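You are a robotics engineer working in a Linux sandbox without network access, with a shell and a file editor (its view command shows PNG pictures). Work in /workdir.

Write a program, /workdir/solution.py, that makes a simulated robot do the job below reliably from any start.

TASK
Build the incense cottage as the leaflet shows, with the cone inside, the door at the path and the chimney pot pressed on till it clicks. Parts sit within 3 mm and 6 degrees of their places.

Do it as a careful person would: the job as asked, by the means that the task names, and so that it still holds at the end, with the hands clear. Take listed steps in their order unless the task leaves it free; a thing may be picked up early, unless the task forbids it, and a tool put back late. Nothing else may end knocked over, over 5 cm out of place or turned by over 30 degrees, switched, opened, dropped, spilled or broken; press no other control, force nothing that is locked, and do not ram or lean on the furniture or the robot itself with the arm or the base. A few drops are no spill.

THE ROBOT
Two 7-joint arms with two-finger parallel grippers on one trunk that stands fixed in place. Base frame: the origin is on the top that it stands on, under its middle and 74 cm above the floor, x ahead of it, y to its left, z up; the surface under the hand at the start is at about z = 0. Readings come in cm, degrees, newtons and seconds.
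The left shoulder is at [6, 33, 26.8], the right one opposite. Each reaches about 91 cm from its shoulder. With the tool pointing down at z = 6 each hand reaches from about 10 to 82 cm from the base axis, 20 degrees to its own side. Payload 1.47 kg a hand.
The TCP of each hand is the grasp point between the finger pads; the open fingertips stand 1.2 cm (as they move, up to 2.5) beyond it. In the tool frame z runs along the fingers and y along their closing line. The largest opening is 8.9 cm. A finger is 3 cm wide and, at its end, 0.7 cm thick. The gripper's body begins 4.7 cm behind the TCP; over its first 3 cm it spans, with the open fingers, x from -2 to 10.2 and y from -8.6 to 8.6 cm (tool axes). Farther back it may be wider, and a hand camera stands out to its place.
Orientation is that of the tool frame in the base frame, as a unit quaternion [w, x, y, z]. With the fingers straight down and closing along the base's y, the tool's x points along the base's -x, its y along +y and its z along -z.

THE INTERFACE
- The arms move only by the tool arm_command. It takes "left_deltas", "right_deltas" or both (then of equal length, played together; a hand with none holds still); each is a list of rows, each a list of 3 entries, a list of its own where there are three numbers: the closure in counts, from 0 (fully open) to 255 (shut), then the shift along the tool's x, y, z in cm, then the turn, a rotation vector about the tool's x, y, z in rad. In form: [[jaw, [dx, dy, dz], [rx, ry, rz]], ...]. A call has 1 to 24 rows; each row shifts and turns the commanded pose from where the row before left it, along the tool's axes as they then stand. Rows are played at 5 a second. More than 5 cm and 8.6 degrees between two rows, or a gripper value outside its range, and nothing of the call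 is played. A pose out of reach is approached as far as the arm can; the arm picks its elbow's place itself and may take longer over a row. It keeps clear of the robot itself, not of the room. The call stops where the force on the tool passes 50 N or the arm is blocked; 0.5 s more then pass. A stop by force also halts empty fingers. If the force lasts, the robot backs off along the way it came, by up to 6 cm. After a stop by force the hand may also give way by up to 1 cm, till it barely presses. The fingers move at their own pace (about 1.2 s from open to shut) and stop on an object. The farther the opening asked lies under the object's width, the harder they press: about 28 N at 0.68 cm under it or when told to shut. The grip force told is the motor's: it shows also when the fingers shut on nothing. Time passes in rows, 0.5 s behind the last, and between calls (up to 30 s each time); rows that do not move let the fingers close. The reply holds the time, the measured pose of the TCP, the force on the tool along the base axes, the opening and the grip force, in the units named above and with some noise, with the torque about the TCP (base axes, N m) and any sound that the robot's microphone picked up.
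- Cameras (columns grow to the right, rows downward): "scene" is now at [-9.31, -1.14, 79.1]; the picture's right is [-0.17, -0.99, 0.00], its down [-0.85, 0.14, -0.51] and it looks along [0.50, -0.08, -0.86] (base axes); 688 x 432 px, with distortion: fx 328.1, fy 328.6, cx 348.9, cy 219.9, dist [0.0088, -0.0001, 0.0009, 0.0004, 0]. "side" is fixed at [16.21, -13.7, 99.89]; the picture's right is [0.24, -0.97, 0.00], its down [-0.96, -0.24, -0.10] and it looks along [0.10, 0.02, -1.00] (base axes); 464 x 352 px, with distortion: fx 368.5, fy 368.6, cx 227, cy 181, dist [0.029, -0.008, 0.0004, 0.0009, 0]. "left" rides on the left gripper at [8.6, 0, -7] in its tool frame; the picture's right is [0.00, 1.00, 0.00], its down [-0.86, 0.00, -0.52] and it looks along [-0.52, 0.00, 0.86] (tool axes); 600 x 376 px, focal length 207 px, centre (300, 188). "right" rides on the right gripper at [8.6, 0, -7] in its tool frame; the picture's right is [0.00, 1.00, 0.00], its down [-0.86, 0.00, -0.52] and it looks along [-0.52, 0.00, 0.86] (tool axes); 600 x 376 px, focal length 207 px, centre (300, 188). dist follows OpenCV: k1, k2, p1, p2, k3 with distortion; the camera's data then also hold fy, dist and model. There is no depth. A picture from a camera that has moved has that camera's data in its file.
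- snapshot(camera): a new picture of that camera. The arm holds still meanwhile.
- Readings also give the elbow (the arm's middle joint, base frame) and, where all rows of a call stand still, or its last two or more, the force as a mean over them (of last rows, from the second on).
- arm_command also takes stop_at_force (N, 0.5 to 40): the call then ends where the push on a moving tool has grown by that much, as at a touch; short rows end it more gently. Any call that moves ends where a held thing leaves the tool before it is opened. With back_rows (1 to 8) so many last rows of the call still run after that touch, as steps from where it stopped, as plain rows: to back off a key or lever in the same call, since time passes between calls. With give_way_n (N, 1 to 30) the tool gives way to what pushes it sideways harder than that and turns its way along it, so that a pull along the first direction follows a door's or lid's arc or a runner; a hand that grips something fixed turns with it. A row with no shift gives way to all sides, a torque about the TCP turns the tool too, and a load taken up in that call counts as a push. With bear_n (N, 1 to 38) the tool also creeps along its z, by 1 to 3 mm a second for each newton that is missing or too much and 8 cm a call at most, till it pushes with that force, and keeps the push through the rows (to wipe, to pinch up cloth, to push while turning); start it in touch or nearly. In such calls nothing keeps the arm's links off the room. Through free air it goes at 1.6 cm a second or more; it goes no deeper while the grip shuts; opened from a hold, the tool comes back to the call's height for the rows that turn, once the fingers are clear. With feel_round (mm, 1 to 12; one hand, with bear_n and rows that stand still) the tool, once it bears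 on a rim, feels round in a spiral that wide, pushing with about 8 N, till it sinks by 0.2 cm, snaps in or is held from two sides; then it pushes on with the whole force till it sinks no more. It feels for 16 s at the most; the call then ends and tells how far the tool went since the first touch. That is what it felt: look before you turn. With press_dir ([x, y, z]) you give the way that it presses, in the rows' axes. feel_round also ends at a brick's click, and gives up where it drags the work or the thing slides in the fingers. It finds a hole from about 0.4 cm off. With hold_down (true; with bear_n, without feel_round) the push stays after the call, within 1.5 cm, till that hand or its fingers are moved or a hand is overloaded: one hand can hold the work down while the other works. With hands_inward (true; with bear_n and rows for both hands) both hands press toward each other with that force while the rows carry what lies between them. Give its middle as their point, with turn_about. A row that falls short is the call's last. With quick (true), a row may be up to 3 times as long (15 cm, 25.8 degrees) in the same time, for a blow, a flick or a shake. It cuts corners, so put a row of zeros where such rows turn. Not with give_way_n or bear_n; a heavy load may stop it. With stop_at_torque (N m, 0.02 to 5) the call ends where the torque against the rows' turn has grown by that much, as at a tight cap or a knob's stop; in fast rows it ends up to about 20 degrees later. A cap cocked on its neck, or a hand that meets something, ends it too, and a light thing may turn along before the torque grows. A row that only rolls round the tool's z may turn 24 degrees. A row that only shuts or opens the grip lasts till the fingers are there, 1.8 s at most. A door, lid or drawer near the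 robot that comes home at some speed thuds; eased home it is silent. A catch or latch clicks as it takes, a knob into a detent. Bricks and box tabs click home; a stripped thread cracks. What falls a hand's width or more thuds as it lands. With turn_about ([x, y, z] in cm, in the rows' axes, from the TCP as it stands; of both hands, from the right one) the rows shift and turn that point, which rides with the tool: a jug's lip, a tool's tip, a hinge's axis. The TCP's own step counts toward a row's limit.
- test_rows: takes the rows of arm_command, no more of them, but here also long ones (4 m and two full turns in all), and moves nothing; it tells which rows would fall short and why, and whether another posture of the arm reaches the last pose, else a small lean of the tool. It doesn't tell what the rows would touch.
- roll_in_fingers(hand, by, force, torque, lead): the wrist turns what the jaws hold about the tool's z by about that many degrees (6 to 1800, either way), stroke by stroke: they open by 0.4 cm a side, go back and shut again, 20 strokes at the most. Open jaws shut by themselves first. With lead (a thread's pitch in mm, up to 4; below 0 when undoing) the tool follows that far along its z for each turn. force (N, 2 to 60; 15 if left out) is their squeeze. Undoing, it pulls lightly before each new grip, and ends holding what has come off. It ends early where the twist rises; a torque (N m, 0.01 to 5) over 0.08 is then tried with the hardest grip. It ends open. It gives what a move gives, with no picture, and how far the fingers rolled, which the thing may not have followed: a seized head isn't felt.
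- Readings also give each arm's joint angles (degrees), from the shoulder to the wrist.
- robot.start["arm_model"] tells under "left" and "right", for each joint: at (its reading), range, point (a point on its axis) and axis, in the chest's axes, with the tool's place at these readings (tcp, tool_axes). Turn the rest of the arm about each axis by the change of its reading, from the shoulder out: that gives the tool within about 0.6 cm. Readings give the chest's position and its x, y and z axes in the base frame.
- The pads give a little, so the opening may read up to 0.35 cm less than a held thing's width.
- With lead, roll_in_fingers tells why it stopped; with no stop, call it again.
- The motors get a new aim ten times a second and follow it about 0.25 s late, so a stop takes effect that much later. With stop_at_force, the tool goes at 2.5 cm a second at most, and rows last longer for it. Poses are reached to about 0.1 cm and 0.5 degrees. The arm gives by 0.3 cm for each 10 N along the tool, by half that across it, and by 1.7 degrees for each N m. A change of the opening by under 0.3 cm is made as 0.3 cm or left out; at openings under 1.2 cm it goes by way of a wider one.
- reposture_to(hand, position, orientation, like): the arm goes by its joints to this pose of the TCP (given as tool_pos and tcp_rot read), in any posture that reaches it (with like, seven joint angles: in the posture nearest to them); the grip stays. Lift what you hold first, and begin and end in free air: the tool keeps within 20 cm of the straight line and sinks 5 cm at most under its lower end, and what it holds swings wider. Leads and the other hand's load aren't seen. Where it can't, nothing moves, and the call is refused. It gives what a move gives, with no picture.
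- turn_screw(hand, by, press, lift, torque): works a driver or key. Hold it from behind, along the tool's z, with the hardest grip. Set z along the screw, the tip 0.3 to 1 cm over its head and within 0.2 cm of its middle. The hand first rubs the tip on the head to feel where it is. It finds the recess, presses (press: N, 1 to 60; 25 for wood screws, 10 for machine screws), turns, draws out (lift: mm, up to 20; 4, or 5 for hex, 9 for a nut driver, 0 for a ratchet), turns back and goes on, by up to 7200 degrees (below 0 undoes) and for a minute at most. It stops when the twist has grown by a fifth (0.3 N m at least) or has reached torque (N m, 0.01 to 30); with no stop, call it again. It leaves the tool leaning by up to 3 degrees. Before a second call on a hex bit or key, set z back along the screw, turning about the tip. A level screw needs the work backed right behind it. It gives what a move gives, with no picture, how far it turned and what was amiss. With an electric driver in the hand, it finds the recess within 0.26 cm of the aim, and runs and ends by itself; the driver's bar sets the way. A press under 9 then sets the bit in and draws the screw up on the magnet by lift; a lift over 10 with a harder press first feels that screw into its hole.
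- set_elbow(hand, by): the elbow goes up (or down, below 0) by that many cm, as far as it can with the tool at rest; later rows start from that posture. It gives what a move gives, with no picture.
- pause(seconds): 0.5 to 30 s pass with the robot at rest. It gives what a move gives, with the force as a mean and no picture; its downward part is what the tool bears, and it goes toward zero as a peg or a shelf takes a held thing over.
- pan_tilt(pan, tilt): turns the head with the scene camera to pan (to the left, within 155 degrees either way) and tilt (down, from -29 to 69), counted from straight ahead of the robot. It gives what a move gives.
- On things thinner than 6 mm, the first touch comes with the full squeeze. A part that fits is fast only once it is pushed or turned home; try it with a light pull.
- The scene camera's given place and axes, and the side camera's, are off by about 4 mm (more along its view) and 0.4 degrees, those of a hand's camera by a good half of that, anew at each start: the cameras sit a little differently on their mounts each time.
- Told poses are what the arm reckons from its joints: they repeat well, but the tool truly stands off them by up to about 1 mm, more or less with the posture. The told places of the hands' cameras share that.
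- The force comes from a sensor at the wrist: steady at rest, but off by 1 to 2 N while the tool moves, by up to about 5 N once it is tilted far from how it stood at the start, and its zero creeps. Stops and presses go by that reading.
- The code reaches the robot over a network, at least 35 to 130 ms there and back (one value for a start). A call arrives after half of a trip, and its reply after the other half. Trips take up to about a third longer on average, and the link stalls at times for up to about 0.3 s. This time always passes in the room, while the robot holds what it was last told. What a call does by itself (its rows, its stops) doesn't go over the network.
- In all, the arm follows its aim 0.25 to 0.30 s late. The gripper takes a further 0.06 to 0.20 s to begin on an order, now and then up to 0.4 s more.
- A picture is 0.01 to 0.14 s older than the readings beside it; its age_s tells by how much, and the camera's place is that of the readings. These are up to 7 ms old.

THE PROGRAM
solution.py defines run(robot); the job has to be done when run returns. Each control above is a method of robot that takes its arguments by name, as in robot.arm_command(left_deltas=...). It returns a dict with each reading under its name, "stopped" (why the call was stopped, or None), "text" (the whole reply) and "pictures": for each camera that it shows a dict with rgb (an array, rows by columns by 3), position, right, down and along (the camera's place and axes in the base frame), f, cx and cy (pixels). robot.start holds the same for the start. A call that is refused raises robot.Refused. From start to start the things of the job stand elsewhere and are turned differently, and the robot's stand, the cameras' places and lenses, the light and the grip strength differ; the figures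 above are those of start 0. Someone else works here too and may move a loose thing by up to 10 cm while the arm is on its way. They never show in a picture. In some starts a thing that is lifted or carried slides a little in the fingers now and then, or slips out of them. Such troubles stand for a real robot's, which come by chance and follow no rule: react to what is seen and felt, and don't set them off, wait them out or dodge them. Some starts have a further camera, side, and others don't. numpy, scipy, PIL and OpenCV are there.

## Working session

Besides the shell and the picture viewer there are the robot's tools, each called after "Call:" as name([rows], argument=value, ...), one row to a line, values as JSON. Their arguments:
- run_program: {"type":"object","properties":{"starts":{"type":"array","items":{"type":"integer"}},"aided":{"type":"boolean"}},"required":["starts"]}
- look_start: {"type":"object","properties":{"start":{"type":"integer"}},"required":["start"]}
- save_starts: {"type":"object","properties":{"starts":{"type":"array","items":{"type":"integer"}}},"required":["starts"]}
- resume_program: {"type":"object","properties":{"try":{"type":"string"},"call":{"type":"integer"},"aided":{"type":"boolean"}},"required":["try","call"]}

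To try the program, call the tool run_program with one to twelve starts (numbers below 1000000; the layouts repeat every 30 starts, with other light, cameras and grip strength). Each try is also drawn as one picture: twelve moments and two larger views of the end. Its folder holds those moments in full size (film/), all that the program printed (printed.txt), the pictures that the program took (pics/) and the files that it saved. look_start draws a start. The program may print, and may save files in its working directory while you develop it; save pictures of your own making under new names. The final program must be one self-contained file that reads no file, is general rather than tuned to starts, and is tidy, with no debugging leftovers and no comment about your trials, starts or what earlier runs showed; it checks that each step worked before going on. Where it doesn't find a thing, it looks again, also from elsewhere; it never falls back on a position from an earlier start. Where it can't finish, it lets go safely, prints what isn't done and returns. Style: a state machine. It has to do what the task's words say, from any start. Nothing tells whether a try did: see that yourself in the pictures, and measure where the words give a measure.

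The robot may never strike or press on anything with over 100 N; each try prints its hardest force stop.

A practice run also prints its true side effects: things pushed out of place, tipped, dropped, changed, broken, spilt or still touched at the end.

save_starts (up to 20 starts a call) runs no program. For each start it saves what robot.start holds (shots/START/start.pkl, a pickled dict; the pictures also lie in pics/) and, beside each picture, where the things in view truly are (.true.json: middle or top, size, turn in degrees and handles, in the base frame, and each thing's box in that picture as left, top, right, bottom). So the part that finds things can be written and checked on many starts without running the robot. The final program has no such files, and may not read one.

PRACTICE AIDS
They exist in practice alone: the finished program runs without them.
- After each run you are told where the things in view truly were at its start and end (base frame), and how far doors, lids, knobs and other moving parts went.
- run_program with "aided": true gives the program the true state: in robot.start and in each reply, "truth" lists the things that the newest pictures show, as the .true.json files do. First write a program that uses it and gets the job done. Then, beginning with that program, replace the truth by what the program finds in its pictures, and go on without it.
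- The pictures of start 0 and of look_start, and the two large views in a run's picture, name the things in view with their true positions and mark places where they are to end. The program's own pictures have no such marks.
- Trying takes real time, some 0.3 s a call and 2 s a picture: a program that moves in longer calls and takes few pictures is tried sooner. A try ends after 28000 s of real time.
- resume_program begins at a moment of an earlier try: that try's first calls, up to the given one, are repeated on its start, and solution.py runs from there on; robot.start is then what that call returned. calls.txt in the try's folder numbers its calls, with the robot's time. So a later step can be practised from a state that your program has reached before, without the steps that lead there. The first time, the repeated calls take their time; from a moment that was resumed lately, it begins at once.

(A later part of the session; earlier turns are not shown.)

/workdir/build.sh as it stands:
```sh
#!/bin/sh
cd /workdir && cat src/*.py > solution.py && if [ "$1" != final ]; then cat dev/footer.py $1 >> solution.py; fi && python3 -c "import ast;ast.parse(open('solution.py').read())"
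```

```bash
cd /workdir && cat src/e_bench.py src/f_plan.py
```

```text
# ----------------------------------------------------------------- the bench

ROUND = 10


class Thing:
    """A thing on the bench. It looks the same after a turn by period.

    at is its pose, where that is known; else last is its pose when it went missing, if it may still be there.
    seen is where its middle was seen last.
    """

    def __init__(self, name, shape, period, at=None):
        self.name, self.shape, self.period, self.at = name, shape, period, at
        self.last = self.seen = None
        self.placed = False

    @property
    def upright(self):
        return between(self.at[:3, 2], Z) < 1e-1

    def spins(self, step=None):
        return [flat(0, 0, 0, yaw) for yaw in range(0, 360, step or self.period)]

    def rests(self):
        """The poses in which it may be found standing, at x = y = 0."""
        return [flat(0, 0, RACK_TOP if self.shape in TABS else 0, yaw) for yaw in range(0, min(self.period, 180), 10)]

    def tumbles(self):
        """Poses of all kinds, with its middle over x = y = 0, in which it may have come to rest after a fall."""
        shape = self.shape
        if shape in TABS:
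            period = 90 if shape in OPENINGS else 360
            level = [rot(Z, yaw) @ rot(X, 90) for yaw in range(0, period, 10)]
            leaning = [rot(Z, yaw) @ rot(X, lean) @ rot(Y, spin) for lean in (0, 22, 45, 68)
                       for yaw in range(0, 360 if lean else 180, 20) for spin in range(0, period, 45)]
            rests = [*itertools.product(level, (0, 2.2, 8.8)), *itertools.product(leaning, (0, 1.2, 2.4))]
        else:
            turns = [rot(Z, yaw) @ rot(X, lean) @ rot(Z, spin) for lean in (0, 20, 45, 70, 90, 120, 150, 180)
                     for yaw in range(0, 360, 20 if lean % 180 else 360)
                     for spin in range(0, self.period, 45 if lean % 180 else 15)]
            rests = itertools.product(turns, np.arange(0, 10, 2.2) if shape is ROOF else np.arange(0, 16, 0.8))
        return [resting(shape, turn, (0, 0, z)) for turn, z in rests]

    def flips(self):
        """Turns about its middle after which its outline is much the same."""
        turns = [rot(Y, angle) for angle in (90, 180, 270) if self.shape in (CUP, POT, *OPENINGS)]
        turns += [rot(X, angle) for angle in (90, 270) if self.shape in (CUP, POT)]
        return [pose()] + [pose(self.shape.middle, turn) @ pose(-self.shape.middle) for turn in turns]


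STRAIGHT = [(0, 0, 2.3, 0), (0, 0, 1.6, 0)]
CORNER_BY_CORNER = [(0, 0, 8.6, 0), (-0.3, 0, 7.8, 8), (-0.3, 0, 6.6, 8), (0.2, 0, 6.6, 8), (0.3, 0, 6.0, 0),
                    (0, 0, 5.7, 0), (0, 0, 1.6, 0)]


def from_aside(y):
    return [(0, y, 8.6, 0), (0, y, 1.6, 0), (0, 0, 1.6, 0)]


class Seat:
    """A place for a part on a host. The part comes in through the entry's steps: x, y, z and a lean about y."""

    def __init__(self, host, local, entry=STRAIGHT):
        self.host, self.local = host, local
        level = inverse(local) @ flat(*local[:3, 3], yaw_of(local))
        self.entry = [level @ pose((x, y, z), rot(Y, lean)) @ inverse(level) for x, y, z, lean in entry]

    @property
    def at(self):
        return self.host.at @ self.local

    @property
    def firm(self):
        """Whether it is a hole in the base or in a rack, whose rim bears being rubbed on."""
        return self.host.shape in (BASE, *RACKS) and self.local[2, 3] <= BASE_TOP


class Part(Thing):
    """A part with its seat in the cottage. It is gripped across width, the fingertips at the height tips."""

    def __init__(self, name, shape, period, seat, width, tips):
        super().__init__(name, shape, period)
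        self.seat, self.width, self.tips = seat, width, tips

    @property
    def near_seat(self):
        return self.seat.host.at is not None and norm(self.at[:3, 3] - self.seat.at[:3, 3]) < 2


SURE, FOUND, STILL_THERE = 0.75, 0.6, 0.45
SEATED = 0.3


def is_free(shape, at, others):
    """Whether none of the other things is in the way of this pose."""
    points = carry(at, shape.middle + 0.7 * (thin_out(shape.skin, 60) - shape.middle))
    return all((other.depth(carry(inverse(other_at), points)) < 0.1).mean() < 0.35 for other, other_at in others)


def is_borne(shape, at, others):
    """Whether this pose touches the table or one of the other things."""
    return carry(at, shape.corners)[:, 2].min() < 0.6 or any(gap(shape, at, *other) < 0.6 for other in others)


def judge(pictures, shape, guesses, others, sigma, frame=None):
    """Fit a shape from each of the guesses; gives the best evidence (0 if nothing is seen), and that pose."""
    fits = [fit(pictures, shape, guess, others, sigma, frame) for guess in guesses]
    return max(((evidence(pictures, shape, at, others) or 0, at) for at in fits), key=first, default=(0, None))


class Bench:
    """What is known of the things on the bench. The parts are listed in the leaflet's order."""

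    def __init__(self):
        self.table = Thing("table", TABLE, 360, pose())
        self.base = base = Thing("base", BASE, 360)
        self.racks = [Thing("rack", shape, 360) for shape in RACKS]
        self.leaflet_foot = None
        x, y = HOUSE

        def on_base(name, shape, u, v, yaw, entry=STRAIGHT, tips=3.9):
            return Part(name, shape, 180, Seat(base, flat(u, v, BASE_TOP, yaw), entry), THICK, tips)

        cup = Part("burner cup", CUP, ROUND, Seat(base, flat(x, y, BASE_TOP - 0.9, 0)), 2.76, 1.1)
        roof = Part("roof", ROOF, 180, Seat(base, flat(x, y, BASE_TOP + WALL_HEIGHT - 0.6, 0)), 2.6, 4.5)
        self.parts = [
            cup,
            Part("incense cone", CONE, ROUND, Seat(cup, flat(0, 0, 1.5, 0)), 1.4, 0.95),
            on_base("two-window wall", WINDOW_WALL, x, y + 3.55, 0),
            on_base("outer end wall", END_WALL, x - 4.75, y, 90, from_aside(0.3)),
            on_base("inner end wall", END_WALL, x + 4.75, y, 90, from_aside(-0.3)),
            on_base("door wall", DOOR_WALL, x, y - 3.55, 0, CORNER_BY_CORNER),
            roof,
            Part("chimney pot", POT, ROUND, Seat(roof, flat(0, 0, 6.4, 0)), 2.4, 0.5),
            on_base("short fir", SHORT_FIR, 7.6, -2.5, 0, tips=2.6),
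            on_base("tall fir", TALL_FIR, 6.8, 4.0, 0, tips=4.4)]
        self.things = [base, *self.racks, *self.parts]

    def known(self, *but):
        """Shape and pose of each thing whose pose is known, but for some."""
        return [(thing.shape, thing.at) for thing in self.things if thing.at is not None and thing not in but]

    def leaflet(self):
        return [(LEAFLET, pose((self.leaflet_foot, 0, 0)))] if self.leaflet_foot else []

    def obstacles(self, *but):
        missing = [thing for thing in self.things if thing.at is None and thing.last is not None and thing not in but]
        return self.known(*but) + [(thing.shape, thing.last) for thing in missing] + self.leaflet()

    def unknown(self):
        """The stretches of bench on both sides of the kit, where other things may stand."""
        ys = [y for shape, at in self.known() for y in carry(at, shape.corners)[:, 1]] or [0]
        return [(UNKNOWN, flat(30, max(ys) + 2, 0, 0)), (UNKNOWN, flat(30, min(ys) - 2, 0, 180))]

    def move(self, thing, at):
        """Note a thing's new pose, or None; the parts that are built onto it go along."""
        thing.at, thing.last = at, thing.last if thing.at is None else thing.at
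        if at is not None:
            thing.seen = carry(at, thing.shape.middle)
        for part in self.parts:
            if part.placed and part.seat.host is thing:
                self.move(part, None if at is None else part.seat.at)

    def square_up(self, part):
        """Spin a round part's frame so that its grasps run along and across the nearest straight thing."""
        _, at = min(((shape.depth(carry(inverse(at), part.at[:3, 3])), at) for shape, at in self.known(part)
                     if shape not in (CUP, CONE, POT)), key=first)
        part.at = part.at @ flat(0, 0, 0, yaw_of(inverse(part.at) @ at))

    def refit(self, thing, pictures):
        """Look for a thing near its last pose. Gives whether it is there, or None if that place is not in view.

        Heights are measured only where the pictures can tell them: of a wide thing, or from several places.
        """
        others = self.known(thing)
        if evidence(pictures, thing.shape, thing.at, others) is None:
            return None
        sigma = ANYHOW if not thing.upright else UPRIGHT if thing is self.base or len(pictures) > 1 else STANDING
        score, at = judge(pictures, thing.shape, [thing.at], others, sigma)
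        log("refit", thing.name, round(score, 2), (at[:3, 3] - thing.at[:3, 3]).round(2), round(apart(at, thing.at)[1], 1))
        if score > STILL_THERE:
            self.move(thing, at)
        return score > STILL_THERE

    def search(self, thing, pictures, rests, sigma, count, reach):
        """Likely poses of a thing on the bench, within reach of where it was last seen."""
        low, high = np.array([-4, -62]), np.array([(self.leaflet_foot or 64) + 1, 38])
        if thing.seen is not None:
            low, high = np.maximum(low, thing.seen[:2] - reach), np.minimum(high, thing.seen[:2] + reach)
        others = self.known(thing)
        poses = Search(pictures, thing.shape, others + self.leaflet()).poses(rests, low, high, sigma, count)
        return [at for at in poses if is_free(thing.shape, at, others)]

    def find(self, thing, pictures, reach=np.inf):
        """Search for a thing that stands. Other missing parts of its colour that turn up are noted too."""
        rivals = [thing] if thing is self.base else [p for p in self.parts if p.shape.colour == thing.shape.colour]
        for guess in self.search(thing, pictures, thing.rests(), STANDING, 3 + len(rivals), reach):
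            missing = {other.shape: other for other in reversed(rivals) if other.at is None}
            if missing and is_free(thing.shape, guess, self.known()):
                guesses = [guess @ spin for spin in thing.spins(180)] if thing.period == 360 else [guess]
                score, at, shape = max(((*judge(pictures, shape, guesses, self.known(), UPRIGHT), shape)
                                        for shape in missing), key=first)
                log("candidate", thing.name, round(score, 2), at[:3, 3].round(1))
                if score > (FOUND if missing[shape].seen is None else SURE) and is_free(shape, at, self.known()):
                    self.move(missing[shape], at)

    def find_fallen(self, part, pictures, reach):
        """Search for a part that may lie in any way."""
        others = self.known(part)
        guesses = self.search(part, pictures, part.tumbles(), ANYHOW, 8, reach)[:4] + [part.at] * (part.at is not None)
        fits = [judge(pictures, part.shape, [guess @ flip], others, ANYHOW) for guess in guesses for flip in part.flips()]
        score, at = max((fit for fit in fits if is_borne(part.shape, fit[1], others)), key=first, default=(0, None))
        log("fallen", part.name, round(score, 2), at is not None and (carry(at, part.shape.middle).round(1), round(between(at[:3, 2], Z))))
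        self.move(part, at if score > FOUND else None)

    def check_seat(self, part, pictures):
        """Whether a part is in its seat. If it is not, its pose is measured anew, as far as that can be done."""
        goal, others = part.seat.at, self.known(part)
        seated = judge(pictures, part.shape, [goal], others, IN_SEAT)[0]
        guesses = [goal @ pose(0.5 * Z, rot(Y, lean)) for lean in (-15, 0, 15)] + [goal]
        score, at = judge(pictures, part.shape, guesses, others, ANYHOW)
        distance = norm(carry(at, part.shape.middle) - carry(goal, part.shape.middle))
        close = distance < SEATED and between(at[:3, 2], Z) < 5
        part.placed = seated > STILL_THERE and (close or seated > score - 0.08)
        log("seat" if part.placed else "UNSEATED", part.name, round(seated, 2), round(score, 2), round(distance, 2), round(between(at[:3, 2], Z), 1))
        self.move(part, at if score > STILL_THERE and not part.placed else goal)
        return part.placed

    def check_built(self, pictures):
        """Check the parts that are built in, as far as they show. The cup lies hidden round the cone."""
        for part in self.parts[1:]:
            if part.placed and part.at is not None and evidence(pictures, part.shape, part.at, self.known(part)) is not None:
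                self.check_seat(part, pictures)

    def sort_walls(self, walls, pictures):
        """Tell these walls apart by their faces: of the poses found, each gets the one that matches best."""
        places = [wall.at for wall in walls if wall.at is not None]
        matches = [face_match(pictures, at, [known for known in self.known() if known[1] is not at]) for at in places]
        log("faces", [np.round(list(m.values()), 2) for m in matches])
        order = max(itertools.permutations(walls, len(places)),
                    key=lambda order: sum(match[wall.shape] for wall, match in zip(order, matches)))
        for wall in walls:
            self.move(wall, places[order.index(wall)] if wall in order else None)
        for wall in order:
            self.refit(wall, pictures)

    def find_rack(self, rack, pictures):
        """A rack is sought under the plates that stand in it."""
        guesses = [flat(*part.at[:2, 3], 0, yaw_of(part.at)) @ spin @ pose(-y * Y)
                   for part in self.parts if part.shape in TABS and part.at is not None and part.upright and not part.placed
                   for y, length in RACKS[rack.shape] if 0 < length - TABS[part.shape] < 0.3 for spin in part.spins()]
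        votes = [sum(distance < 1 and angle < 20 for distance, angle in (apart(a, b) for b in guesses)) for a in guesses]
        score, at = judge(pictures, rack.shape, [g for g, v in zip(guesses, votes) if v == max(votes)], self.known(), UPRIGHT)
        log("rack", votes, round(score, 2))
        if score > STILL_THERE:
            rack.at = at

    def update(self, pictures, held=None, reach=np.inf):
        """Check all things against the pictures, and search for those that are missing."""
        for thing in self.things:
            if thing.at is not None and not thing.placed and self.refit(thing, pictures) is False:
                self.move(thing, None)
        if self.base.at is None:
            self.find(self.base, pictures)
        self.check_built(pictures)
        missing = [part for part in self.parts if part.at is None and part is not held and self.base.at is not None]
        for part in sorted(missing, key=lambda part: -part.shape.radius):
            part.placed = False
            if part.at is None:
                self.find(part, pictures, reach)
        self.sort_walls([part for part in missing if part.shape in OPENINGS], pictures)
        for part in missing:
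            if part.at is None and part.seen is not None:
                self.find_fallen(part, pictures, reach)
        for rack in self.racks:
            if rack.at is None:
                self.find_rack(rack, pictures)

    def find_leaflet(self, pictures):
        """The leaflet's foot is where the bench turns pale, beyond the base."""
        xs = np.arange(carry(self.base.at, BASE.corners)[:, 0].max() + 2, 70, 0.25)
        points = np.array([[(x, self.base.at[1, 3] + y, 0) for y in range(-12, 13)] for x in xs])
        pale, seen = 0, 0
        for picture in pictures:
            pixels = picture.project(points)
            pale = pale + (picture.at(picture.colour("pale"), pixels) * picture.shows(pixels)).sum(axis=1)
            seen = seen + picture.shows(pixels).sum(axis=1)
        beyond = np.flatnonzero(pale > 0.4 * seen + 1)
        self.leaflet_foot = xs[beyond[0]] if len(beyond) else xs[-1]


# ------------------------------------------------------------------ planning

PAD = 3.0

# Where a lying part can be gripped: across what width, at what height of it, and its half thickness there.
EDGE_HOLDS = {WINDOW_WALL: [(8.4, 4.3, 0.45)], DOOR_WALL: [(8.4, 4.3, 0.45)], END_WALL: [(8.0, 4.3, 0.45)],
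              TALL_FIR: [(3.6, 2.95, 0.45), (2.55, 5.9, 0.45)], SHORT_FIR: [(2.8, 1.95, 0.45), (2.0, 3.9, 0.45)],
              CUP: [(2.76, 0, 1.3)], CONE: [(1.3, 0, 0.55)], POT: [(2.35, 0, 1.1)], ROOF: [(2.6, 6.2, 1.0)]}
LYING = {CONE: rot(X, 100), ROOF: rot(Y, 90)}


class Grasp:
    """A way to hold a part: the tool's pose in the part's frame, and the opening with which the hand comes and goes.

    A makeshift grasp only serves to set the part down somewhere else.
    """

    def __init__(self, part, tool, width, makeshift=False):
        self.tool, self.width, self.makeshift = tool, width, makeshift
        self.opening = min(FULL_OPENING, width + (1.2 if makeshift else 1.6 if part.period == ROUND else 2.0))


def over_axis(spin, tilt, width, height, from_corner):
    """A tool pose, tilted about its closing line.

    The pads' front edges cross the part's axis at a height, and that far from their lower corner.
    """
    axes = spin[:3, :3] @ DOWN @ rot(Y, tilt)
    tip = np.array([-np.sign(axes[2, 0]) * (PAD / 2 - from_corner), 0, tip_reach(width)])
    return pose(height * Z - axes @ tip, axes)


def plain_grasps(part):
    """Grasps from the part's top, with which it can be fitted."""
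    for tilt in (0, 15, -15, 30, -30, 45, -45):
        slope = abs(np.sin(np.radians(tilt)))
        from_corner = min(PAD / 2, 0.2 / max(slope, 0.01))
        for spin in part.spins({ROUND: 20, 180: 90 if part.shape is ROOF else 180}[part.period]):
            yield Grasp(part, over_axis(spin, tilt, part.width, part.tips + from_corner * slope, from_corner), part.width)


def righting_grasps(part, at, angles=(22, 30, 37, 45, 53, 60, 68)):
    """Slanting grasps that clear the table both where the part lies and where it stands."""
    if part.period == ROUND and abs(at[2, 2]) > 0.95:
        level = range(0, 180, 20)
    elif part.period == ROUND:
        level = [yaw_of(pose(turn=np.outer(at[2, :3], X)))]
    else:
        level = [90] if part.shape in TABS else [0, 90]
    for (width, height, half), angle in itertools.product(EDGE_HOLDS[part.shape], angles):
        sin, cos = np.sin(np.radians(angle)), np.cos(np.radians(angle))
        beyond = min(PAD / 2, (half - 0.12) / cos)
        for yaw, half_turn, sign in itertools.product(level, (0, 180), (1, -1)):
            tool = over_axis(flat(0, 0, 0, yaw + half_turn), sign * angle, width,
                             max(height, PAD * sin + 0.15) - beyond * sin, PAD - beyond)
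            yield Grasp(part, tool, width, True)


def loose_grasps(part):
    """Grasps from above of a part that lies in any way, wherever the pads find two faces opposite each other."""
    shape, down = part.shape, -part.at[2, :3]
    lines = [X, Y, Z]
    if part.period == ROUND:
        lines = [Z, unit(np.cross(Z, down))] if abs(down[2]) < 0.95 else [rot(Z, yaw) @ X for yaw in range(0, 180, 30)]
    floor = ((shape.corners - shape.middle) @ down).max() - 0.15
    tilts = (0, 15, -15) if shape in TABS else (0, 15, -15, 30, -30, 60, -60)
    asides = np.arange(-2, 3) * min(1, shape.radius / 3.5)
    for line, tilt, aside in itertools.product([line for line in lines if abs(line @ down) < 0.7], tilts, asides):
        along = rot(line, tilt) @ unit(down - (down @ line) * line)
        axes = np.column_stack([np.cross(line, along), line, along])
        points = (shape.skin - shape.middle) @ axes - aside * X
        points = points[np.abs(points[:, 0]) < PAD / 2]
        if len(points):
            slope = down @ axes
            depth = min(points[:, 2].max() - 0.15, points[:, 2].min() + PAD,
                        (floor - aside * slope[0] - PAD / 2 * abs(slope[0])) / slope[2])
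            points = points[points[:, 2] < depth - 0.3]
        if len(points):
            low, high = points[:, 1].min(), points[:, 1].max()
            left, right = (points[np.abs(points[:, 1] - y) < 0.03][:, ::2].mean(axis=0) for y in (low, high))
            if norm(left - right) < 0.5 and abs(left[0]) < PAD / 2 - 0.3 and 0.8 < high - low < FULL_OPENING - 0.4:
                tool = pose(shape.middle + axes @ (aside, (low + high) / 2, depth - tip_reach(high - low)), axes)
                if gap(hand(high - low + 0.4), tool, shape, pose()) > 0.05:
                    yield from (Grasp(part, tool @ flat(0, 0, 0, roll), high - low, True) for roll in (0, 180))


Plan = collections.namedtuple("Plan", "cost grasp seat spin")


class Planner:
    """Chooses grasp and seat for a part, and ways that keep clear of the things on the bench."""

    def __init__(self, bench, arm):
        self.bench, self.arm = bench, arm
        self.failed = []

    def effort(self, tool):
        """A cost for the arm's strain at a pose, and for its likeness to poses that have failed."""
        return self.arm.strain(tool) + 18 * sum(norm(tool[:3, 3] - other[:3, 3]) < 4 and apart(tool, other)[1] < 25
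                                                for other in self.failed)

    def crowding(self, tool, grasp, part, at):
        """A cost for how near the hand comes to other things; it may come close to those that the part touches."""
        shape, cost = hand(grasp.opening), 0
        if carry(tool, hand(grasp.width).corners)[:, 2].min() < -0.05 or gap(hand(grasp.opening, False), tool, *KEEP_OUT) < 0.3:
            return np.inf
        for other, other_at in self.bench.obstacles(part) + ROBOT:
            room = gap(shape, tool, other, other_at)
            if room < ROOMY:
                touched = gap(part.shape, at, other, other_at) < 0.15
                if room < (0.03 if touched else 0.25):
                    return np.inf
                cost += 0 if touched and other in (BASE, CUP, ROOF, *RACKS) else 2 * (ROOMY - room) ** 2
        return cost + sum(max(0, -gap(shape, tool, *zone)) for zone in self.bench.unknown())

    def way(self, start, goal, opening, load=None, from_here=True):
        """Poses from start to goal: up, across at the least height that is clear, and down.

        A load is a part and the tool's pose in its frame.
        """
        moving = [(hand(opening), pose())] + ([(load[0].shape, inverse(load[1]))] if load else [])
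        obstacles = self.bench.obstacles(*(load[:1] if load else ())) + self.bench.unknown() + [(TABLE, pose())]
        lowest = max(start[2, 3], goal[2, 3])
        for z in np.arange(lowest, max(lowest, 36) + 1, 1.5):
            across = [at_height(start, z)] + self.arm.arc(at_height(start, z), at_height(goal, z), from_here)
            if all(gap(shape, tool @ in_tool, *obstacle) > 1.2
                   for tool in across for shape, in_tool in moving for obstacle in obstacles):
                break
        return across + [goal]

    def lifted_clear(self, tool, opening):
        """The tool's pose, raised till the hand is well clear of all things."""
        while any(gap(hand(opening), tool, *obstacle) < ROOMY for obstacle in self.bench.obstacles()):
            tool = shifted(tool, 1.5 * Z)
        return tool

    def free_places(self, part, turns):
        """Seats on the table, clear of other things, for the part turned in these ways; the nearest first."""
        shape, others = part.shape, self.bench.obstacles(part) + self.bench.unknown() + ROBOT
        places = np.array([(x, y + self.bench.base.at[1, 3], 1) for x in range(12, 54, 3) for y in range(-30, 31, 3)])
        room = np.min([other.depth(carry(inverse(at), places)) for other, at in others], axis=0)
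        for place in sorted(places[room > min(shape.radius, 3) + 2.5], key=lambda place: norm(place - part.at[:3, 3])):
            for turn in turns:
                at = resting(shape, turn, place - Z)
                if all(gap(shape, at, *other) > 1.5 for other in others):
                    yield Seat(self.bench.table, at)

    def stands(self, part):
        """Seats where a part can stand for a while: free slots in the racks, or free places on the table."""
        if part.shape in TABS:
            seats = [Seat(rack, pose((0, y, RACK_TOP))) for rack in self.bench.racks if rack.at is not None
                     for y, length in RACKS[rack.shape] if length > TABS[part.shape]]
            return [seat for seat in seats if all(gap(part.shape, seat.at, *other) > 1 for other in self.bench.known(part, seat.host))]
        turns = [rot(Z, yaw) for yaw in range(0, part.period, 45)]
        return list(itertools.islice(self.free_places(part, turns), 12 * len(turns)))

    def beds(self, part):
        """Seats on the table where a part lies such that the hand has room to stand it up."""
        def handy(seat):
            picks = [(grasp, seat.at @ grasp.tool) for grasp in righting_grasps(part, seat.at, [45])]
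            return any(tool[2, 2] < 0 and self.effort(tool) < 3 and self.crowding(tool, grasp, part, seat.at) < 2
                       for grasp, tool in picks)

        turns = [rot(Z, yaw) @ LYING.get(part.shape, rot(X, 90)) for yaw in range(0, 360, 30)]
        return list(itertools.islice(filter(handy, self.free_places(part, turns)), 24))

    def best_end(self, part, grasp, seats):
        """The cheapest way to set the part down with this grasp, or None."""
        ends = sorted((Plan(self.effort(tool), grasp, seat, spin)
                       for seat in seats for spin in part.spins(20 if part.period == ROUND else None)
                       for tool in [seat.at @ spin @ grasp.tool] if tool[2, 2] < -0.25), key=first)
        best = None
        for end in ends:
            if best and (best.cost < end.cost + 0.5 or end.cost > 2):
                break
            at = end.seat.at @ end.spin
            cost = end.cost + self.crowding(at @ grasp.tool, grasp, part, at)
            if cost < (best.cost if best else np.inf):
                best = end._replace(cost=cost)
        return best

    def best_plan(self, part, grasps, seats, limit):
        """The cheapest plan that brings the part to one of the seats, or None."""
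        picks = [(self.effort(tool) + (between(tool[:3, 2], -Z) / (25 if grasp.makeshift else 12)) ** 2, grasp, tool)
                 for grasp in grasps for tool in [part.at @ grasp.tool] if tool[2, 2] < -0.25]
        best = None
        for cost, grasp, tool in sorted(picks, key=first):
            if cost > limit - 0.3:
                break
            cost += self.crowding(tool, grasp, part, part.at)
            end = cost < limit and self.best_end(part, grasp, seats)
            if end and cost + end.cost < limit:
                best, limit = end, cost + end.cost
        return best and best._replace(cost=limit)

    def plan(self, part):
        """A plan for a part: straight to its seat; else to where it stands, or at least lies handier, to be gripped anew."""
        return (self.best_plan(part, plain_grasps(part), [part.seat], 35)
                or self.best_plan(part, [*plain_grasps(part), *righting_grasps(part, part.at), *loose_grasps(part)],
                                  self.stands(part), 35)
                or self.best_plan(part, loose_grasps(part), self.beds(part), 60))
```

```bash
cd /workdir && cat src/g_task.py dev/footer.py dev/x_drop.py
```

```text
# ------------------------------------------------------------------- the job

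HIGH = 33.0

# How a held part may be off, along the pads, across them and upward.
SLID = (0.025, 0.1, 0.3, 0.01, 0.001, 0.015)
SWUNG = (0.15, 0.1, 0.5, 0.01, 0.15, 0.015)

# Where a part is tried next when it meets a rim, along the pads and across them.
OFFSETS = [(0, 0), (0, 0), (0.15, 0), (-0.15, 0), (0, 0.15), (0, -0.15), (0.35, 0), (-0.35, 0)]


class Builder:
    """The state machine. Each state is a method that does one step, checks it, and gives the next state."""

    def __init__(self, robot):
        self.link = Link(robot)
        self.arm, self.idle_arm = Arm(self.link, "right"), Arm(self.link, "left")
        self.bench = Bench()
        self.planner = Planner(self.bench, self.arm)
        self.pictures = []
        self.part = self.grasp = self.seat = self.spin = self.gripped = self.in_hand = None
        self.holding = self.clicked = False
        self.tries = collections.Counter()

    def run(self):
        state = self.make_room
        while state:
            state = state()

    # ---- helpers

    def again(self, step, limit):
        """Count a try of this step for the present part; gives whether it is still allowed."""
        self.tries[self.part, step] += 1
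        return self.tries[self.part, step] <= limit

    def way_to(self, goal):
        load = (self.part, self.in_hand) if self.holding else None
        return self.planner.way(self.arm.aim, goal, self.arm.opening, load)

    def travel(self, goal):
        """Gives whether the hand got there."""
        stopped = self.arm.follow(self.way_to(goal), settle=True)
        if not stopped and apart(self.arm.tool, goal)[0] > 0.4:
            stopped = self.arm.follow([goal], settle=True)
        distance, angle = apart(self.arm.tool, goal)
        if stopped or distance > 0.6 or angle > 3:
            log("TRAVEL FAILED", stopped, distance, angle)
            self.arm.aim = self.arm.tool
            self.arm.leave_column()
            return False
        self.arm.keep_elbow_up()
        return True

    def views_round(self, point, height, rolls=(50, 135, 220, 305)):
        """Tool poses for a look down at a point, from several sides."""
        x, y, _ = point - self.arm.shoulder
        turns = [pointing_down(np.degrees(np.arctan2(y, x)) + roll)
                 for roll in sorted(rolls, reverse=self.arm.polar(self.arm.aim)[3] > 180)]
        views = [at_height(pose(point - 3 * turn[:, 0], turn), height) for turn in turns]
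        return [self.planner.lifted_clear(view, self.arm.opening) for view in views]

    def high_views(self):
        """Tool poses for a look over the whole bench, about the base if its place is known."""
        middle = -12 if self.bench.base.at is None else self.bench.base.at[1, 3]
        return [pose((x, middle + y, HIGH), pointing_down(yaw)) for x, y, yaw in
                ((40, 0, 180), (36, -26, 150), (34, 20, 220), (34, -10, 100), (34, 10, 270))]

    def close_views(self):
        """Tool poses for a closer look at each quarter of the bench, from other sides with each search."""
        middle, roll = self.high_views()[0][1, 3], 70 + (110 + 75 * self.tries[self.part, "survey"]) % 220
        return [view for x, y in ((24, -18), (44, -18), (44, 20), (24, 20))
                for view in self.views_round(np.array([x, middle + y, 0]), 20, [roll])]

    def look_from(self, views):
        """Pictures from those of the views that the arm can take up."""
        for view in views:
            if self.arm.reaches(thin_way(self.way_to(view))) and self.travel(view):
                picture = self.arm.look()
                if self.holding:
                    picture.cover(self.part.shape, picture.tool @ inverse(self.in_hand), 15)
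                yield picture

    def rise(self, at):
        """How far over its grasp the fingers are clear of the part at this pose."""
        tips = carry(at @ self.grasp.tool, hand(self.grasp.opening, False).corners)[:, 2].min()
        return carry(at, self.part.shape.corners)[:, 2].max() - tips + 2.5

    def hover(self):
        return max(7, self.rise(self.part.at))

    def measure(self, pictures):
        """Fit the part anew. Gives how far it is from where it was thought, or None if it is not there."""
        part, before = self.part, self.part.at
        if not self.bench.refit(part, pictures):
            return None
        if part.period == ROUND:
            part.at = pose(part.at[:3, 3], turn_onto(before[:3, 2], part.at[:3, 2]) @ before[:3, :3])
        return apart(before, part.at)[0]

    def still_holds(self):
        self.holding = self.arm.opening > self.grasp.width - 0.55
        return self.holding

    def place(self, step=pose()):
        """The tool's pose with the held part in its seat, or at a step of its entry."""
        return self.seat.at @ step @ self.spin @ self.in_hand

    def shortfall(self):
        return self.arm.tool[2, 3] - self.place()[2, 3]

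    def pads(self):
        """A frame where the pads grip, with axes along them, across them, and upward."""
        tool = self.arm.tool
        across = unit(tool[:3, 1] * (1, 1, 0))
        return pose(carry(tool, (tip_reach(self.arm.opening) - 0.8) * Z), np.column_stack([np.cross(across, Z), across, Z]))

    def held_pose(self, picture):
        """The held part's pose: as gripped, slid down or swung. The less it has moved, the likelier a fit is."""
        gripped, pads = picture.tool @ inverse(self.gripped), self.pads()
        slides = [raised(gripped, -z) for z in (0, 0.35, 0.7, 1.1, 1.5, 2.0)]
        swings = [nudged(at, pads, (0, 0, 0, 0, angle, 0)) for at in slides[::2] for angle in (-0.3, 0, 0.3)]
        rated = []
        for guesses, sigma, doubt in (slides, SLID, 0), (swings, SWUNG, 0.06):
            for guess in guesses:
                score, at = judge([picture], self.part.shape, [guess], (), sigma, pads)
                distance, angle = apart(at, gripped)
                rated.append((score - doubt - 0.06 * distance - 0.012 * angle, at))
        score, at = max(rated, key=first)
        log("in hand", round(score, 2), (pads[:3, :3].T @ (carry(at, self.part.shape.middle) - carry(gripped, self.part.shape.middle))).round(2), np.degrees(pads[:3, :3].T @ rotvec(at[:3, :3] @ gripped[:3, :3].T)).round(1))
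        return at

    # ---- states: getting to know the bench

    def make_room(self):
        """Lift both hands, and put the idle one aside."""
        idle = self.idle_arm
        self.arm.lift_to(HIGH)
        idle.lift_to(HIGH)
        idle.follow(idle.arc(idle.aim, pose((24, 64, HIGH), pointing_down(240))))
        return self.find_base

    def find_base(self):
        """Look down on the bench, from one place after another, till the base shows."""
        base = self.bench.base
        for picture in self.look_from(self.high_views()):
            picture.balance()
            base.at = base.seen = None
            self.bench.find(base, [picture])
            if base.at is not None:
                return self.calibrate
        return self.give_up("the base was not found")

    def calibrate(self):
        """Look at the base from four sides, to learn how the hand's camera sits."""
        arm, base = self.arm, self.bench.base
        pictures = list(self.look_from(self.views_round(base.at[:3, 3], 17)))
        others = self.bench.known(base)
        if len(pictures) > 2:
            at = calibrate(arm.camera, pictures, base.at, others)
            score = min(evidence([picture], BASE, at, others) or 0 for picture in pictures)
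            log("calibrated", arm.name, arm.camera.correction.round(3), arm.camera.grey.round(), round(score, 2))
            if score > FOUND:
                self.bench.move(base, at)
                self.pictures = pictures
                return self.survey
        arm.camera = Camera()
        return self.find_base if self.again("calibrate", 3) else self.give_up("the camera could not be calibrated")

    def survey(self):
        """Look over the bench and bring what is known up to date; look from more places while a thing is missing."""
        bench, pictures, held = self.bench, self.pictures, self.part if self.holding else None
        rounds = [self.high_views()[:3], self.high_views()[3:]]
        if held:
            held.at = held.last = None
        else:
            rounds += [self.views_round(self.arm.tool[:3, 3], 24), self.close_views()]
            self.arm.lift_to(24)
            self.arm.set_opening(FULL_OPENING)
        for views, reach in zip(rounds, (20, 20, np.inf, np.inf)):
            pictures += self.look_from(views)
            if not pictures:
                continue
            if bench.leaflet_foot is None:
                bench.find_leaflet(pictures)
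            bench.update(pictures, held, reach)
            if all(thing.at is not None or thing is held for thing in [bench.base, *bench.parts]):
                break
        self.pictures = []
        if bench.base.at is None:
            return self.give_up("the base was not found")
        return self.carry if held else self.choose

    # ---- states: fetching a part

    def choose(self):
        """Take up the next part in the leaflet's order."""
        self.part = next((part for part in self.bench.parts if not part.placed or (part.shape is POT and not self.clicked)), None)
        if self.part is None:
            return self.inspect
        if self.part.placed:
            return self.press
        if not self.again("choose", 16):
            return self.give_up(f"the {self.part.name} could not be put in place")
        if self.part.at is None:
            return self.survey if self.again("survey", 3) else self.give_up(f"the {self.part.name} was not found")
        return self.plan if self.part.upright and not self.part.near_seat else self.examine

    def examine(self):
        """Look from close by at a part that has fallen, or may have left its seat, to learn just how it lies."""
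        part = self.part
        middle = carry(part.at, part.shape.middle)
        pictures = list(self.look_from(self.views_round(middle, middle[2] + 12)))
        if pictures and part.near_seat and self.bench.refit(self.bench.base, pictures) and self.bench.check_seat(part, pictures):
            return self.choose
        if pictures:
            self.bench.find_fallen(part, pictures, 2.5)
        self.pictures = pictures
        return self.survey if part.at is None else self.plan

    def plan(self):
        """Choose a grasp and a seat such that the arm reaches both where the part is and where it goes."""
        part, arm = self.part, self.arm
        if part.period == ROUND:
            self.bench.square_up(part)
        plan = self.again("plan", 60) and self.planner.plan(part)
        if not plan:
            return self.give_up(f"the hand cannot get at the {part.name}")
        _, self.grasp, self.seat, self.spin = plan
        self.in_hand = self.grasp.tool
        pick = part.at @ self.in_hand
        over = raised(pick, self.hover())
        there = thin_way(self.planner.way(arm.aim, over, self.grasp.opening)) + descent(pick, self.hover())
        back = thin_way(self.planner.way(over, self.place(self.seat.entry[0]), self.grasp.width, (part, self.in_hand), False))
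        log("option", round(plan.cost, 1), self.seat.host.name, self.seat.at[:3, 3].round(), "makeshift" * self.grasp.makeshift, "tilts", round(between(pick[:3, 2], -Z)), round(between(self.place()[:3, 2], -Z)), "rolls", arm.polar(pick)[3].round(), arm.polar(self.place())[3].round())
        if arm.reaches(there + back + [self.place()]):
            return self.approach
        self.planner.failed.append(self.place() if arm.reaches(there) else pick)
        return self.plan

    def approach(self):
        """Hover over the part and measure it from there."""
        part, arm = self.part, self.arm
        pick = part.at @ self.grasp.tool
        arrived = self.travel(raised(pick, self.hover()))
        if arrived:
            arm.set_opening(self.grasp.opening)
        if not (arrived and arm.reaches(descent(pick, self.hover()))):
            log("NO DESCENT")
            self.planner.failed.append(pick)
            arm.leave_column()
            return self.choose
        self.pictures = ([] if part.upright else self.pictures) + [arm.look()]
        moved = self.measure(self.pictures)
        if moved is None:
            self.bench.move(part, None)
            self.pictures = []
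            return self.survey
        return self.take if moved < 0.6 else self.choose

    def take(self):
        """Go down round the part, measure it once more, grip it and lift it."""
        part, arm = self.part, self.arm
        pick = part.at @ self.grasp.tool
        over = raised(pick, self.rise(part.at))
        stopped = (arm.follow([at_height(pick, arm.aim[2, 3]), raised(over, -1.5)], step=1.5)
                   or arm.follow([pick], step=0.4, settle=True, stop_at_force=6))
        moved = None if stopped else self.measure(self.pictures + [arm.look()])
        self.pictures = []
        if moved is not None and moved < 0.5:
            pick = part.at @ self.grasp.tool
            if apart(pick, arm.tool)[0] > 0.12:
                arm.follow([pick], step=0.2, settle=True, stop_at_force=6)
            self.gripped = self.in_hand = inverse(part.at) @ arm.tool
            arm.set_opening(0)
            log("gripped", arm.opening, arm.reading("ft_force"), (inverse(self.in_hand) @ self.grasp.tool)[:3, 3].round(3))
            if -0.45 < arm.opening - self.grasp.width < 0.25:
                self.holding, self.clicked = True, self.clicked and part.shape is not POT
                self.tries[part, "insert"] = 0
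                arm.follow([raised(arm.aim, 1.5)], step=0.5)
                return self.carry
            arm.set_opening(self.grasp.opening)
        log("TAKE FAILED", stopped, moved)
        self.planner.failed.append(pick)
        self.bench.move(part, None)
        if arm.follow([over]):
            arm.leave_column()
        return self.survey

    def carry(self):
        """Bring the part to just over its seat."""
        if not self.still_holds():
            return self.lost
        arrived = self.seat.host.at is not None and self.travel(self.place(self.seat.entry[0]))
        if not self.still_holds():
            return self.lost
        if arrived:
            return self.align
        return self.survey if self.again("carry", 3) else self.give_up(f"the {self.part.name} could not be brought over")

    def lost(self):
        """The part has slipped out: let it come to rest, then look for it."""
        log("LOST", self.part.name, self.arm.tool[:3, 3])
        self.part.at, self.part.last, self.part.seen = None, None, self.arm.tool[:3, 3]
        self.link.call("pause", seconds=2)
        return self.survey

    # ---- states: fitting a part

    def align(self):
        """Measure the seat, and how the part sits in the fingers."""
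        part, bench = self.part, self.bench
        picture = self.arm.look()
        part.at = picture.tool @ inverse(self.in_hand)
        hosts = [bench.base] * (self.seat is part.seat) + [self.seat.host] * (self.seat.host.shape in (ROOF, *RACKS))
        if any(bench.refit(host, [picture]) is False for host in hosts):
            return self.survey if self.again("align", 3) else self.give_up(f"the seat of the {part.name} is not seen")
        self.in_hand = inverse(self.held_pose(picture)) @ picture.tool
        return self.insert

    def insert(self):
        """Lower the part till it touches, and feel whether it went in."""
        part, arm, seat = self.part, self.arm, self.seat
        offset = self.pads()[:3, :3] @ (*OFFSETS[self.tries[part, "insert"]], 0)
        above, *entry, place = [shifted(self.place(step), offset) for step in [*seat.entry, pose()]]
        self.link.heard.clear()
        arm.follow([above], step=1, settle=True)
        stopped = (arm.follow(entry, step=0.25, turn=1.5, settle=True, stop_at_force=4)
                   or arm.follow([raised(place, 1.2), raised(place, -1.8)], step=0.16, stop_at_force=6))
        log("insert", bool(stopped), "short", (self.pads()[:3, :3].T @ (arm.tool[:3, 3] - place[:3, 3])).round(2), self.link.heard)
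        if self.still_holds() and seat.firm and SEATED < self.shortfall() < 1.4:
            arm.feel_round()
            log("FELT", (self.pads()[:3, :3].T @ (arm.tool[:3, 3] - place[:3, 3])).round(2))
        self.clicked |= part.shape is POT and "snap" in self.link.heard
        if not self.still_holds():
            return self.lost
        if abs(self.shortfall()) < SEATED or seat.host is self.bench.table:
            return self.release
        return self.settle if self.shortfall() < 2 else self.retry

    def settle(self):
        """The hand stopped too high or too low: look whether the part is in its seat, and has slid in the fingers."""
        goal = self.seat.at @ self.spin
        score, at = judge([self.arm.look()], self.part.shape, [raised(goal, z) for z in (0, 0.4, 0.85)],
                          self.bench.known(self.part), SWUNG, self.pads())
        log("over seat", round(score, 2), (self.pads()[:3, :3].T @ (at[:3, 3] - goal[:3, 3])).round(2))
        return self.release if score > STILL_THERE and apart(at, goal)[0] < 1.5 * SEATED else self.retry

    def retry(self):
        """Lift the part off, to try a little aside."""
        above = self.place(self.seat.entry[0])
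        self.arm.follow([at_height(self.arm.aim, above[2, 3]), above], step=1, settle=True)
        if not self.still_holds():
            return self.lost
        return self.align if self.again("insert", len(OFFSETS) - 1) else self.give_up(f"the {self.part.name} does not go in")

    def release(self):
        """Let go and draw back."""
        part, arm, seat = self.part, self.arm, self.seat
        arm.set_opening(self.grasp.opening)
        self.holding = False
        self.bench.move(part, seat.at @ self.spin)
        arm.follow([raised(arm.aim, self.rise(part.at))], step=1.5, settle=True)
        return self.verify

    def verify(self):
        """Look at the part from two sides, to see that it stands in its seat, and its neighbours in theirs."""
        part, arm, bench = self.part, self.arm, self.bench
        roll, middle = arm.polar(arm.aim)[3], carry(part.at, part.shape.middle)
        views = self.views_round(middle, middle[2] + 11, [roll + 70 * np.sign(180 - roll)])
        pictures = [arm.look(), *self.look_from(views)]
        if self.seat is not part.seat:
            return self.choose if bench.refit(part, pictures) else self.survey
        bench.refit(bench.base, pictures)
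        bench.check_built(pictures)
        bench.check_seat(part, pictures)
        return self.choose

    def press(self):
        """Press the pot on with the shut fingertips, harder and harder, till it clicks."""
        part, arm = self.part, self.arm
        top = pose(carry(part.at, (POT.corners[:, 2].max() + tip_reach(0)) * Z), pointing_down(yaw_and_lean(arm.aim)[0]))
        self.travel(raised(top, 2.5))
        arm.set_opening(0)
        arm.follow([raised(top, 0.7)], step=1, settle=True)
        self.link.heard.clear()
        idle = arm.force
        arm.follow([raised(top, -0.5)], step=0.12, stop_at_force=3)
        touch = arm.tool
        while not self.link.heard and (arm.force - idle)[2] < 40 and arm.aim[2, 3] > top[2, 3] - 3.5:
            drift = (arm.tool - touch)[:3, 3] * (1, 1, 0)
            stopped = arm.follow([shifted(arm.aim, -0.2 * Z - 0.7 * drift)], step=0.1)
            log("press", (arm.tool - top)[:3, 3].round(2), arm.force - idle, self.link.heard)
            if stopped:
                break
        self.clicked = "snap" in self.link.heard
        arm.follow([at_height(top, arm.aim[2, 3] + 1.5), raised(top, 3)], step=0.5, settle=True)
        return self.choose if self.clicked or self.again("press", 2) else self.give_up("the chimney pot did not click")

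    # ---- states: the end

    def inspect(self):
        """Look at the cottage from two sides; a part that is not in its place is fitted anew."""
        bench = self.bench
        self.arm.lift_to(24)
        self.arm.set_opening(FULL_OPENING)
        pictures = list(self.look_from(self.views_round(bench.base.at[:3, 3], 24, (90, 180, 270))))
        if not pictures or not bench.refit(bench.base, pictures):
            return self.survey if self.again("inspect", 2) else self.give_up("the cottage could not be looked over")
        bench.check_built(pictures)
        return self.finish if all(part.placed for part in bench.parts) else self.choose

    def give_up(self, why):
        """Set down what is held, and say what is left undone."""
        arm = self.arm
        if self.holding:
            self.part.at = arm.tool @ inverse(self.in_hand)
            for seat in itertools.islice(self.planner.free_places(self.part, [self.part.at[:3, :3]]), 10):
                over = raised(seat.at @ self.in_hand, self.part.shape.radius + 1)
                if arm.reaches(thin_way(self.way_to(over))) and self.travel(over):
                    break
            arm.follow([at_height(arm.aim, 0)], step=0.4, stop_at_force=5)
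            arm.set_opening(self.grasp.opening)
        left = [part.name for part in self.bench.parts if not part.placed]
        print(f"Not done: {why}." + (f" Not in place: {', '.join(left)}." if left else ""))
        return self.finish

    def finish(self):
        self.arm.lift_to(HIGH)
        return None


def run(robot):
    Builder(robot).run()


# ---- development only
import pickle as _pickle, time as _time, traceback as _tb, base64 as _b64
_REC, _CK, _B, _LOG, _NOTE = [], [], [None], [], []
_EL = {}
def log(*a):
    line = " ".join(str(x) for x in a); _LOG.append("    " + line)
    if line[:3].isupper(): _NOTE.append("%d:%s" % (len(_CK) - 1, line[:44]))
def _show(at): return '(%.2f %.2f %.2f yaw %.1f tilt %.1f)'%(*at[:3,3],yaw_of(at),between(at[:3,2],Z))
class _Robot:
    def __init__(s, robot): s.r, s.n, s.start, s.Refused = robot, 0, robot.start, robot.Refused
    def __getattr__(s, name):
        def call(**a):
            s.n += 1
            r = s.last = getattr(s.r, name)(**a)
            for h in ("left", "right"):
                if h + "_elbow" in r and r[h + "_elbow"][2] < _EL.get(h, 99): _EL[h] = r[h + "_elbow"][2]
            if r.get("right_elbow", [0, 0, 99])[2] < 35 and _EL.get("ck") != len(_CK): _EL["ck"] = len(_CK); log("ELBOW", r["right_elbow"][2], r["right_tool_pos"])
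            if r.get("heard"): log("heard", r["heard"]); _NOTE.append(str(r["heard"]))
            if name == "test_rows" and "fall short" in r["text"]: log("unreached", r["text"][:150].replace("\n", " "))
            st = r.get("stopped")
            if st and "as much as" not in st and "it sank" not in st: log("STOP", st.split("):")[-1][:90])
            return r
        return call
_look = Arm.look
def _look2(self):
    p = _look(self); b = _B[0]; r = self.link.robot.last; data = dict(r["pictures"][self.name]); data["rgb"] = np.asarray(data["rgb"], np.uint8)
    _REC.append(dict(data=data, tool=self.tool, opening=self.opening, arm=self.name, state=b.state_name, part=b.part and b.part.name, ck=len(_CK) - 1,
                     correction=self.camera.correction.copy(), grey=self.camera.grey.copy(), calibrated=self.camera.calibrated, truth=r.get("truth"),
                     in_hand=b.in_hand, things=[(t.name, None if t.at is None else t.at.copy(), getattr(t, "placed", None)) for t in b.bench.things]))
    key = b.part and {"outer end wall": "end wall", "inner end wall": "end wall", "roof": "cottage roof"}.get(b.part.name, b.part.name)
    tr = sorted([t for t in (r.get("truth") or []) if t["name"] == key], key=lambda t: norm(np.array(t["centre"]) - self.tool[:3, 3]))
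    log("picture", len(_REC) - 1, *[(t["centre"], t["yaw"], t["tilt"], "in tool", carry(inverse(self.tool), t["centre"]).round(2).tolist()) for t in tr[:1]])
    if b.state_name == "survey" and b.part: _dump()
    return p
def _dump():
    open("log.txt", "w").write("\n".join(_LOG) + "\n")
    _pickle.dump(_REC, open("rec.pkl", "wb")); _pickle.dump(_CK, open("ck.pkl", "wb"))
Arm.look = _look2
def _save(b):
    T = b.bench.things + [b.bench.table]
    return dict(call=b.link.robot.n, state=b.state_name, things=[(None if t.at is None else t.at.tolist(), getattr(t, "placed", None)) for t in b.bench.things], foot=b.bench.leaflet_foot and float(b.bench.leaflet_foot),
                arms=[(a.aim.tolist(), a.jaw, a.camera.correction.tolist(), a.camera.grey.tolist(), a.camera.calibrated) for a in (b.arm, b.idle_arm)], clicked=b.clicked,
                part=b.part and T.index(b.part), grasp=b.grasp and {k: np.asarray(v).tolist() for k, v in b.grasp.__dict__.items()},
                seat=b.seat and (b.part is not None and b.seat is b.part.seat, T.index(b.seat.host), b.seat.local.tolist()),
                spin=None if b.spin is None else b.spin.tolist(), in_hand=None if b.in_hand is None else b.in_hand.tolist(), gripped=None if b.gripped is None else b.gripped.tolist(), holding=bool(b.holding))
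def _restore(b, c):
    A = lambda v: None if v is None else np.array(v); T = b.bench.things + [b.bench.table]
    for t, (at, placed) in zip(T, c["things"]):
        t.at = A(at); t.seen = None if at is None else carry(t.at, t.shape.middle)
        if placed is not None: t.placed = placed
    b.bench.leaflet_foot = c["foot"]
    for a, (aim, a.jaw, co, gr, a.camera.calibrated) in zip((b.arm, b.idle_arm), c["arms"]): a.aim, a.camera.correction, a.camera.grey = A(aim), A(co), A(gr)
    b.clicked = c.get("clicked", False); b.part = c["part"] and T[c["part"]]; b.spin, b.in_hand, b.holding = A(c["spin"]), A(c["in_hand"]), c["holding"]; b.gripped = A(c["gripped"])
    if c["grasp"]: b.grasp = Grasp.__new__(Grasp); b.grasp.__dict__.update(c["grasp"], tool=A(c["grasp"]["tool"]))
    if c["seat"]: b.seat = b.part.seat if c["seat"][0] else Seat(T[c["seat"][1]], A(c["seat"][2]))
    b.link.robot.n = c["call"]
    for t in b.bench.parts:
        if t.seen is None: t.seen = b.arm.tool[:3, 3]
    return getattr(b, c["state"])
RESUME, HOOK = None, None
def run(robot):
    robot = _Robot(robot)
    if RESUME: robot.start = robot.pause(seconds=0.5)
    b = _B[0] = Builder(robot); t0 = _time.time()
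    state = _restore(b, RESUME) if RESUME else b.make_room
    robot.n += bool(RESUME)
    trace = []
    try:
        while state:
            b.state_name = getattr(state, "__name__", None) or state.func.__name__
            _CK.append(_save(b))
            _LOG.append("#%d %.0fs/%.0f/%.0f %s %s %s" % (len(_CK) - 1, b.link.readings["time_s"], _time.time() - t0, _time.process_time(), b.state_name, b.part and b.part.name, b.arm.name))
            if b.state_name in ("survey", "settle", "retry", "examine", "change_hands", "lost") and b.part: _NOTE.append("%d:%s %s" % (len(_CK) - 1, b.state_name, b.part.name[:9]))
            state = HOOK(b, state) if HOOK else state()
            if b.state_name == "survey":
                for t in b.bench.things:
                    if not getattr(t, "placed", False): log("   ", t.name, None if t.at is None else _show(t.at))
    except Exception:
        print("CRASH", _tb.format_exc()[-900:])
    finally:
        print("; ".join(_NOTE)[:900], "| cpu %.0f real %.0f" % (_time.process_time(), _time.time() - t0))
        _dump()

_RNG = np.random.default_rng(SEED if "SEED" in globals() else 0)
_DROPPED = collections.Counter()
def HOOK(b, state):
    if b.state_name == "carry" and b.seat is b.part.seat and _DROPPED[b.part.name] < 1 and any(k in b.part.name for k in DROPS) and b.still_holds():
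        _DROPPED[b.part.name] += 1
        rng = np.random.default_rng(int(abs(b.part.at[0, 3]) * 1000))
        way = b.way_to(b.place(b.seat.entry[0]))
        n = rng.integers(1, max(2, int(len(way) * SHARE)) + 1)
        b.arm.follow(way[:n]); b.arm.set_opening(b.grasp.opening); b.holding = False
        return b.lost
    return state()
DROPS, SHARE = ["cup", "cone", "wall", "roof", "pot", "fir"], 0.7
```

```bash
cd /workdir && cp -r src src_v4 && ./build.sh && cat dev/chk.py && cat dev/t9.py | head -50
```

```text
# chk.py run-prefix : errors of the end state, from the last truth of each thing
import sys,pickle,glob,numpy as np
SEATS={'burner cup':[(-3.2,1.4,2.6,None)],'incense cone':[(-3.2,1.4,4.7,None)],'two-window wall':[(-3.2,4.95,5.28,0)],'door wall':[(-3.2,-2.15,5.28,0)],'end wall':[(-7.95,1.4,5.28,90),(1.55,1.4,5.28,90)],'cottage roof':[(-3.2,1.4,12.0,0)],'chimney pot':[(-3.2,1.4,15.9,None)],'short fir':[(7.6,-2.5,4.9,0)],'tall fir':[(6.8,4.0,6.4,0)]}
for run in sorted(glob.glob('/workdir/runs/%s*/rec.pkl'%sys.argv[1])):
    R=pickle.load(open(run,'rb')); last={}
    for d in R:
        names=[t['name'] for t in d['truth'] or []]
        for n in set(names):
            ts=[t for t in d['truth'] if t['name']==n]
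            if n!='end wall' or len(ts)==2: last[n]=ts
    b=last['cottage base'][0]; a=np.radians(b['yaw']); Rz=np.array([[np.cos(a),-np.sin(a)],[np.sin(a),np.cos(a)]]); out=[]; worst=0
    for n,ss in SEATS.items():
        for t in last.get(n,[]):
            e=min(np.linalg.norm(np.array(t['centre'])-(*(b['centre'][:2]+Rz@s[:2]),s[2])) for s in ss); worst=max(worst,e)
            ya=0 if ss[0][3] is None else abs((t['yaw']-b['yaw']-ss[0][3]+90)%180-90)
            if e>0.22 or t['tilt']>2 or ya>3: out.append('%s %.2f tilt %d yaw %d'%(n,e,t['tilt'],ya))
    print(run.split('/')[-2],'worst %.2f'%worst,'pot',last['chimney pot'][0]['centre'][2],out)
exec(open('/workdir/dev/lib.py').read())
V=len(sys.argv)>2
def log(*a):
    if V: print('     ',*a)
for run in eval(sys.argv[1]):
    R=load(run); cam=calibrated(R)
    ds=list(itertools.takewhile(lambda d:d['part'] is None,R)); P=[picture(d,cam) for d in ds]
    b=Bench(); b.base.at=[d for d in R if d['part']][0]['things'][0][1]; b.find_leaflet(P)
    t0=time.time(); b.update(P); 
    T={}
    for d in ds:
        for n,sh,at in true_things(d): T[(n,tuple(at[:3,3]))]=(sh,at)
    out=[]
    for th in b.things:
        if th.at is None: out.append(th.name+' MISSING'); continue
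        e=min([(norm(th.at[:3,3]-at[:3,3]),abs(wrap(yaw_of(th.at)-yaw_of(at),180)) if th.period>10 else 0) for sh,at in T.values() if sh is th.shape] or [(-1,0)])
        out.append('%s %.2f/%.0f(%.2f)'%(th.name[:5],*e,evidence(P,th.shape,th.at,b.known(th)) or 0))
    print(run,len(P),'%.0fs'%(time.time()-t0),' '.join(out))
```

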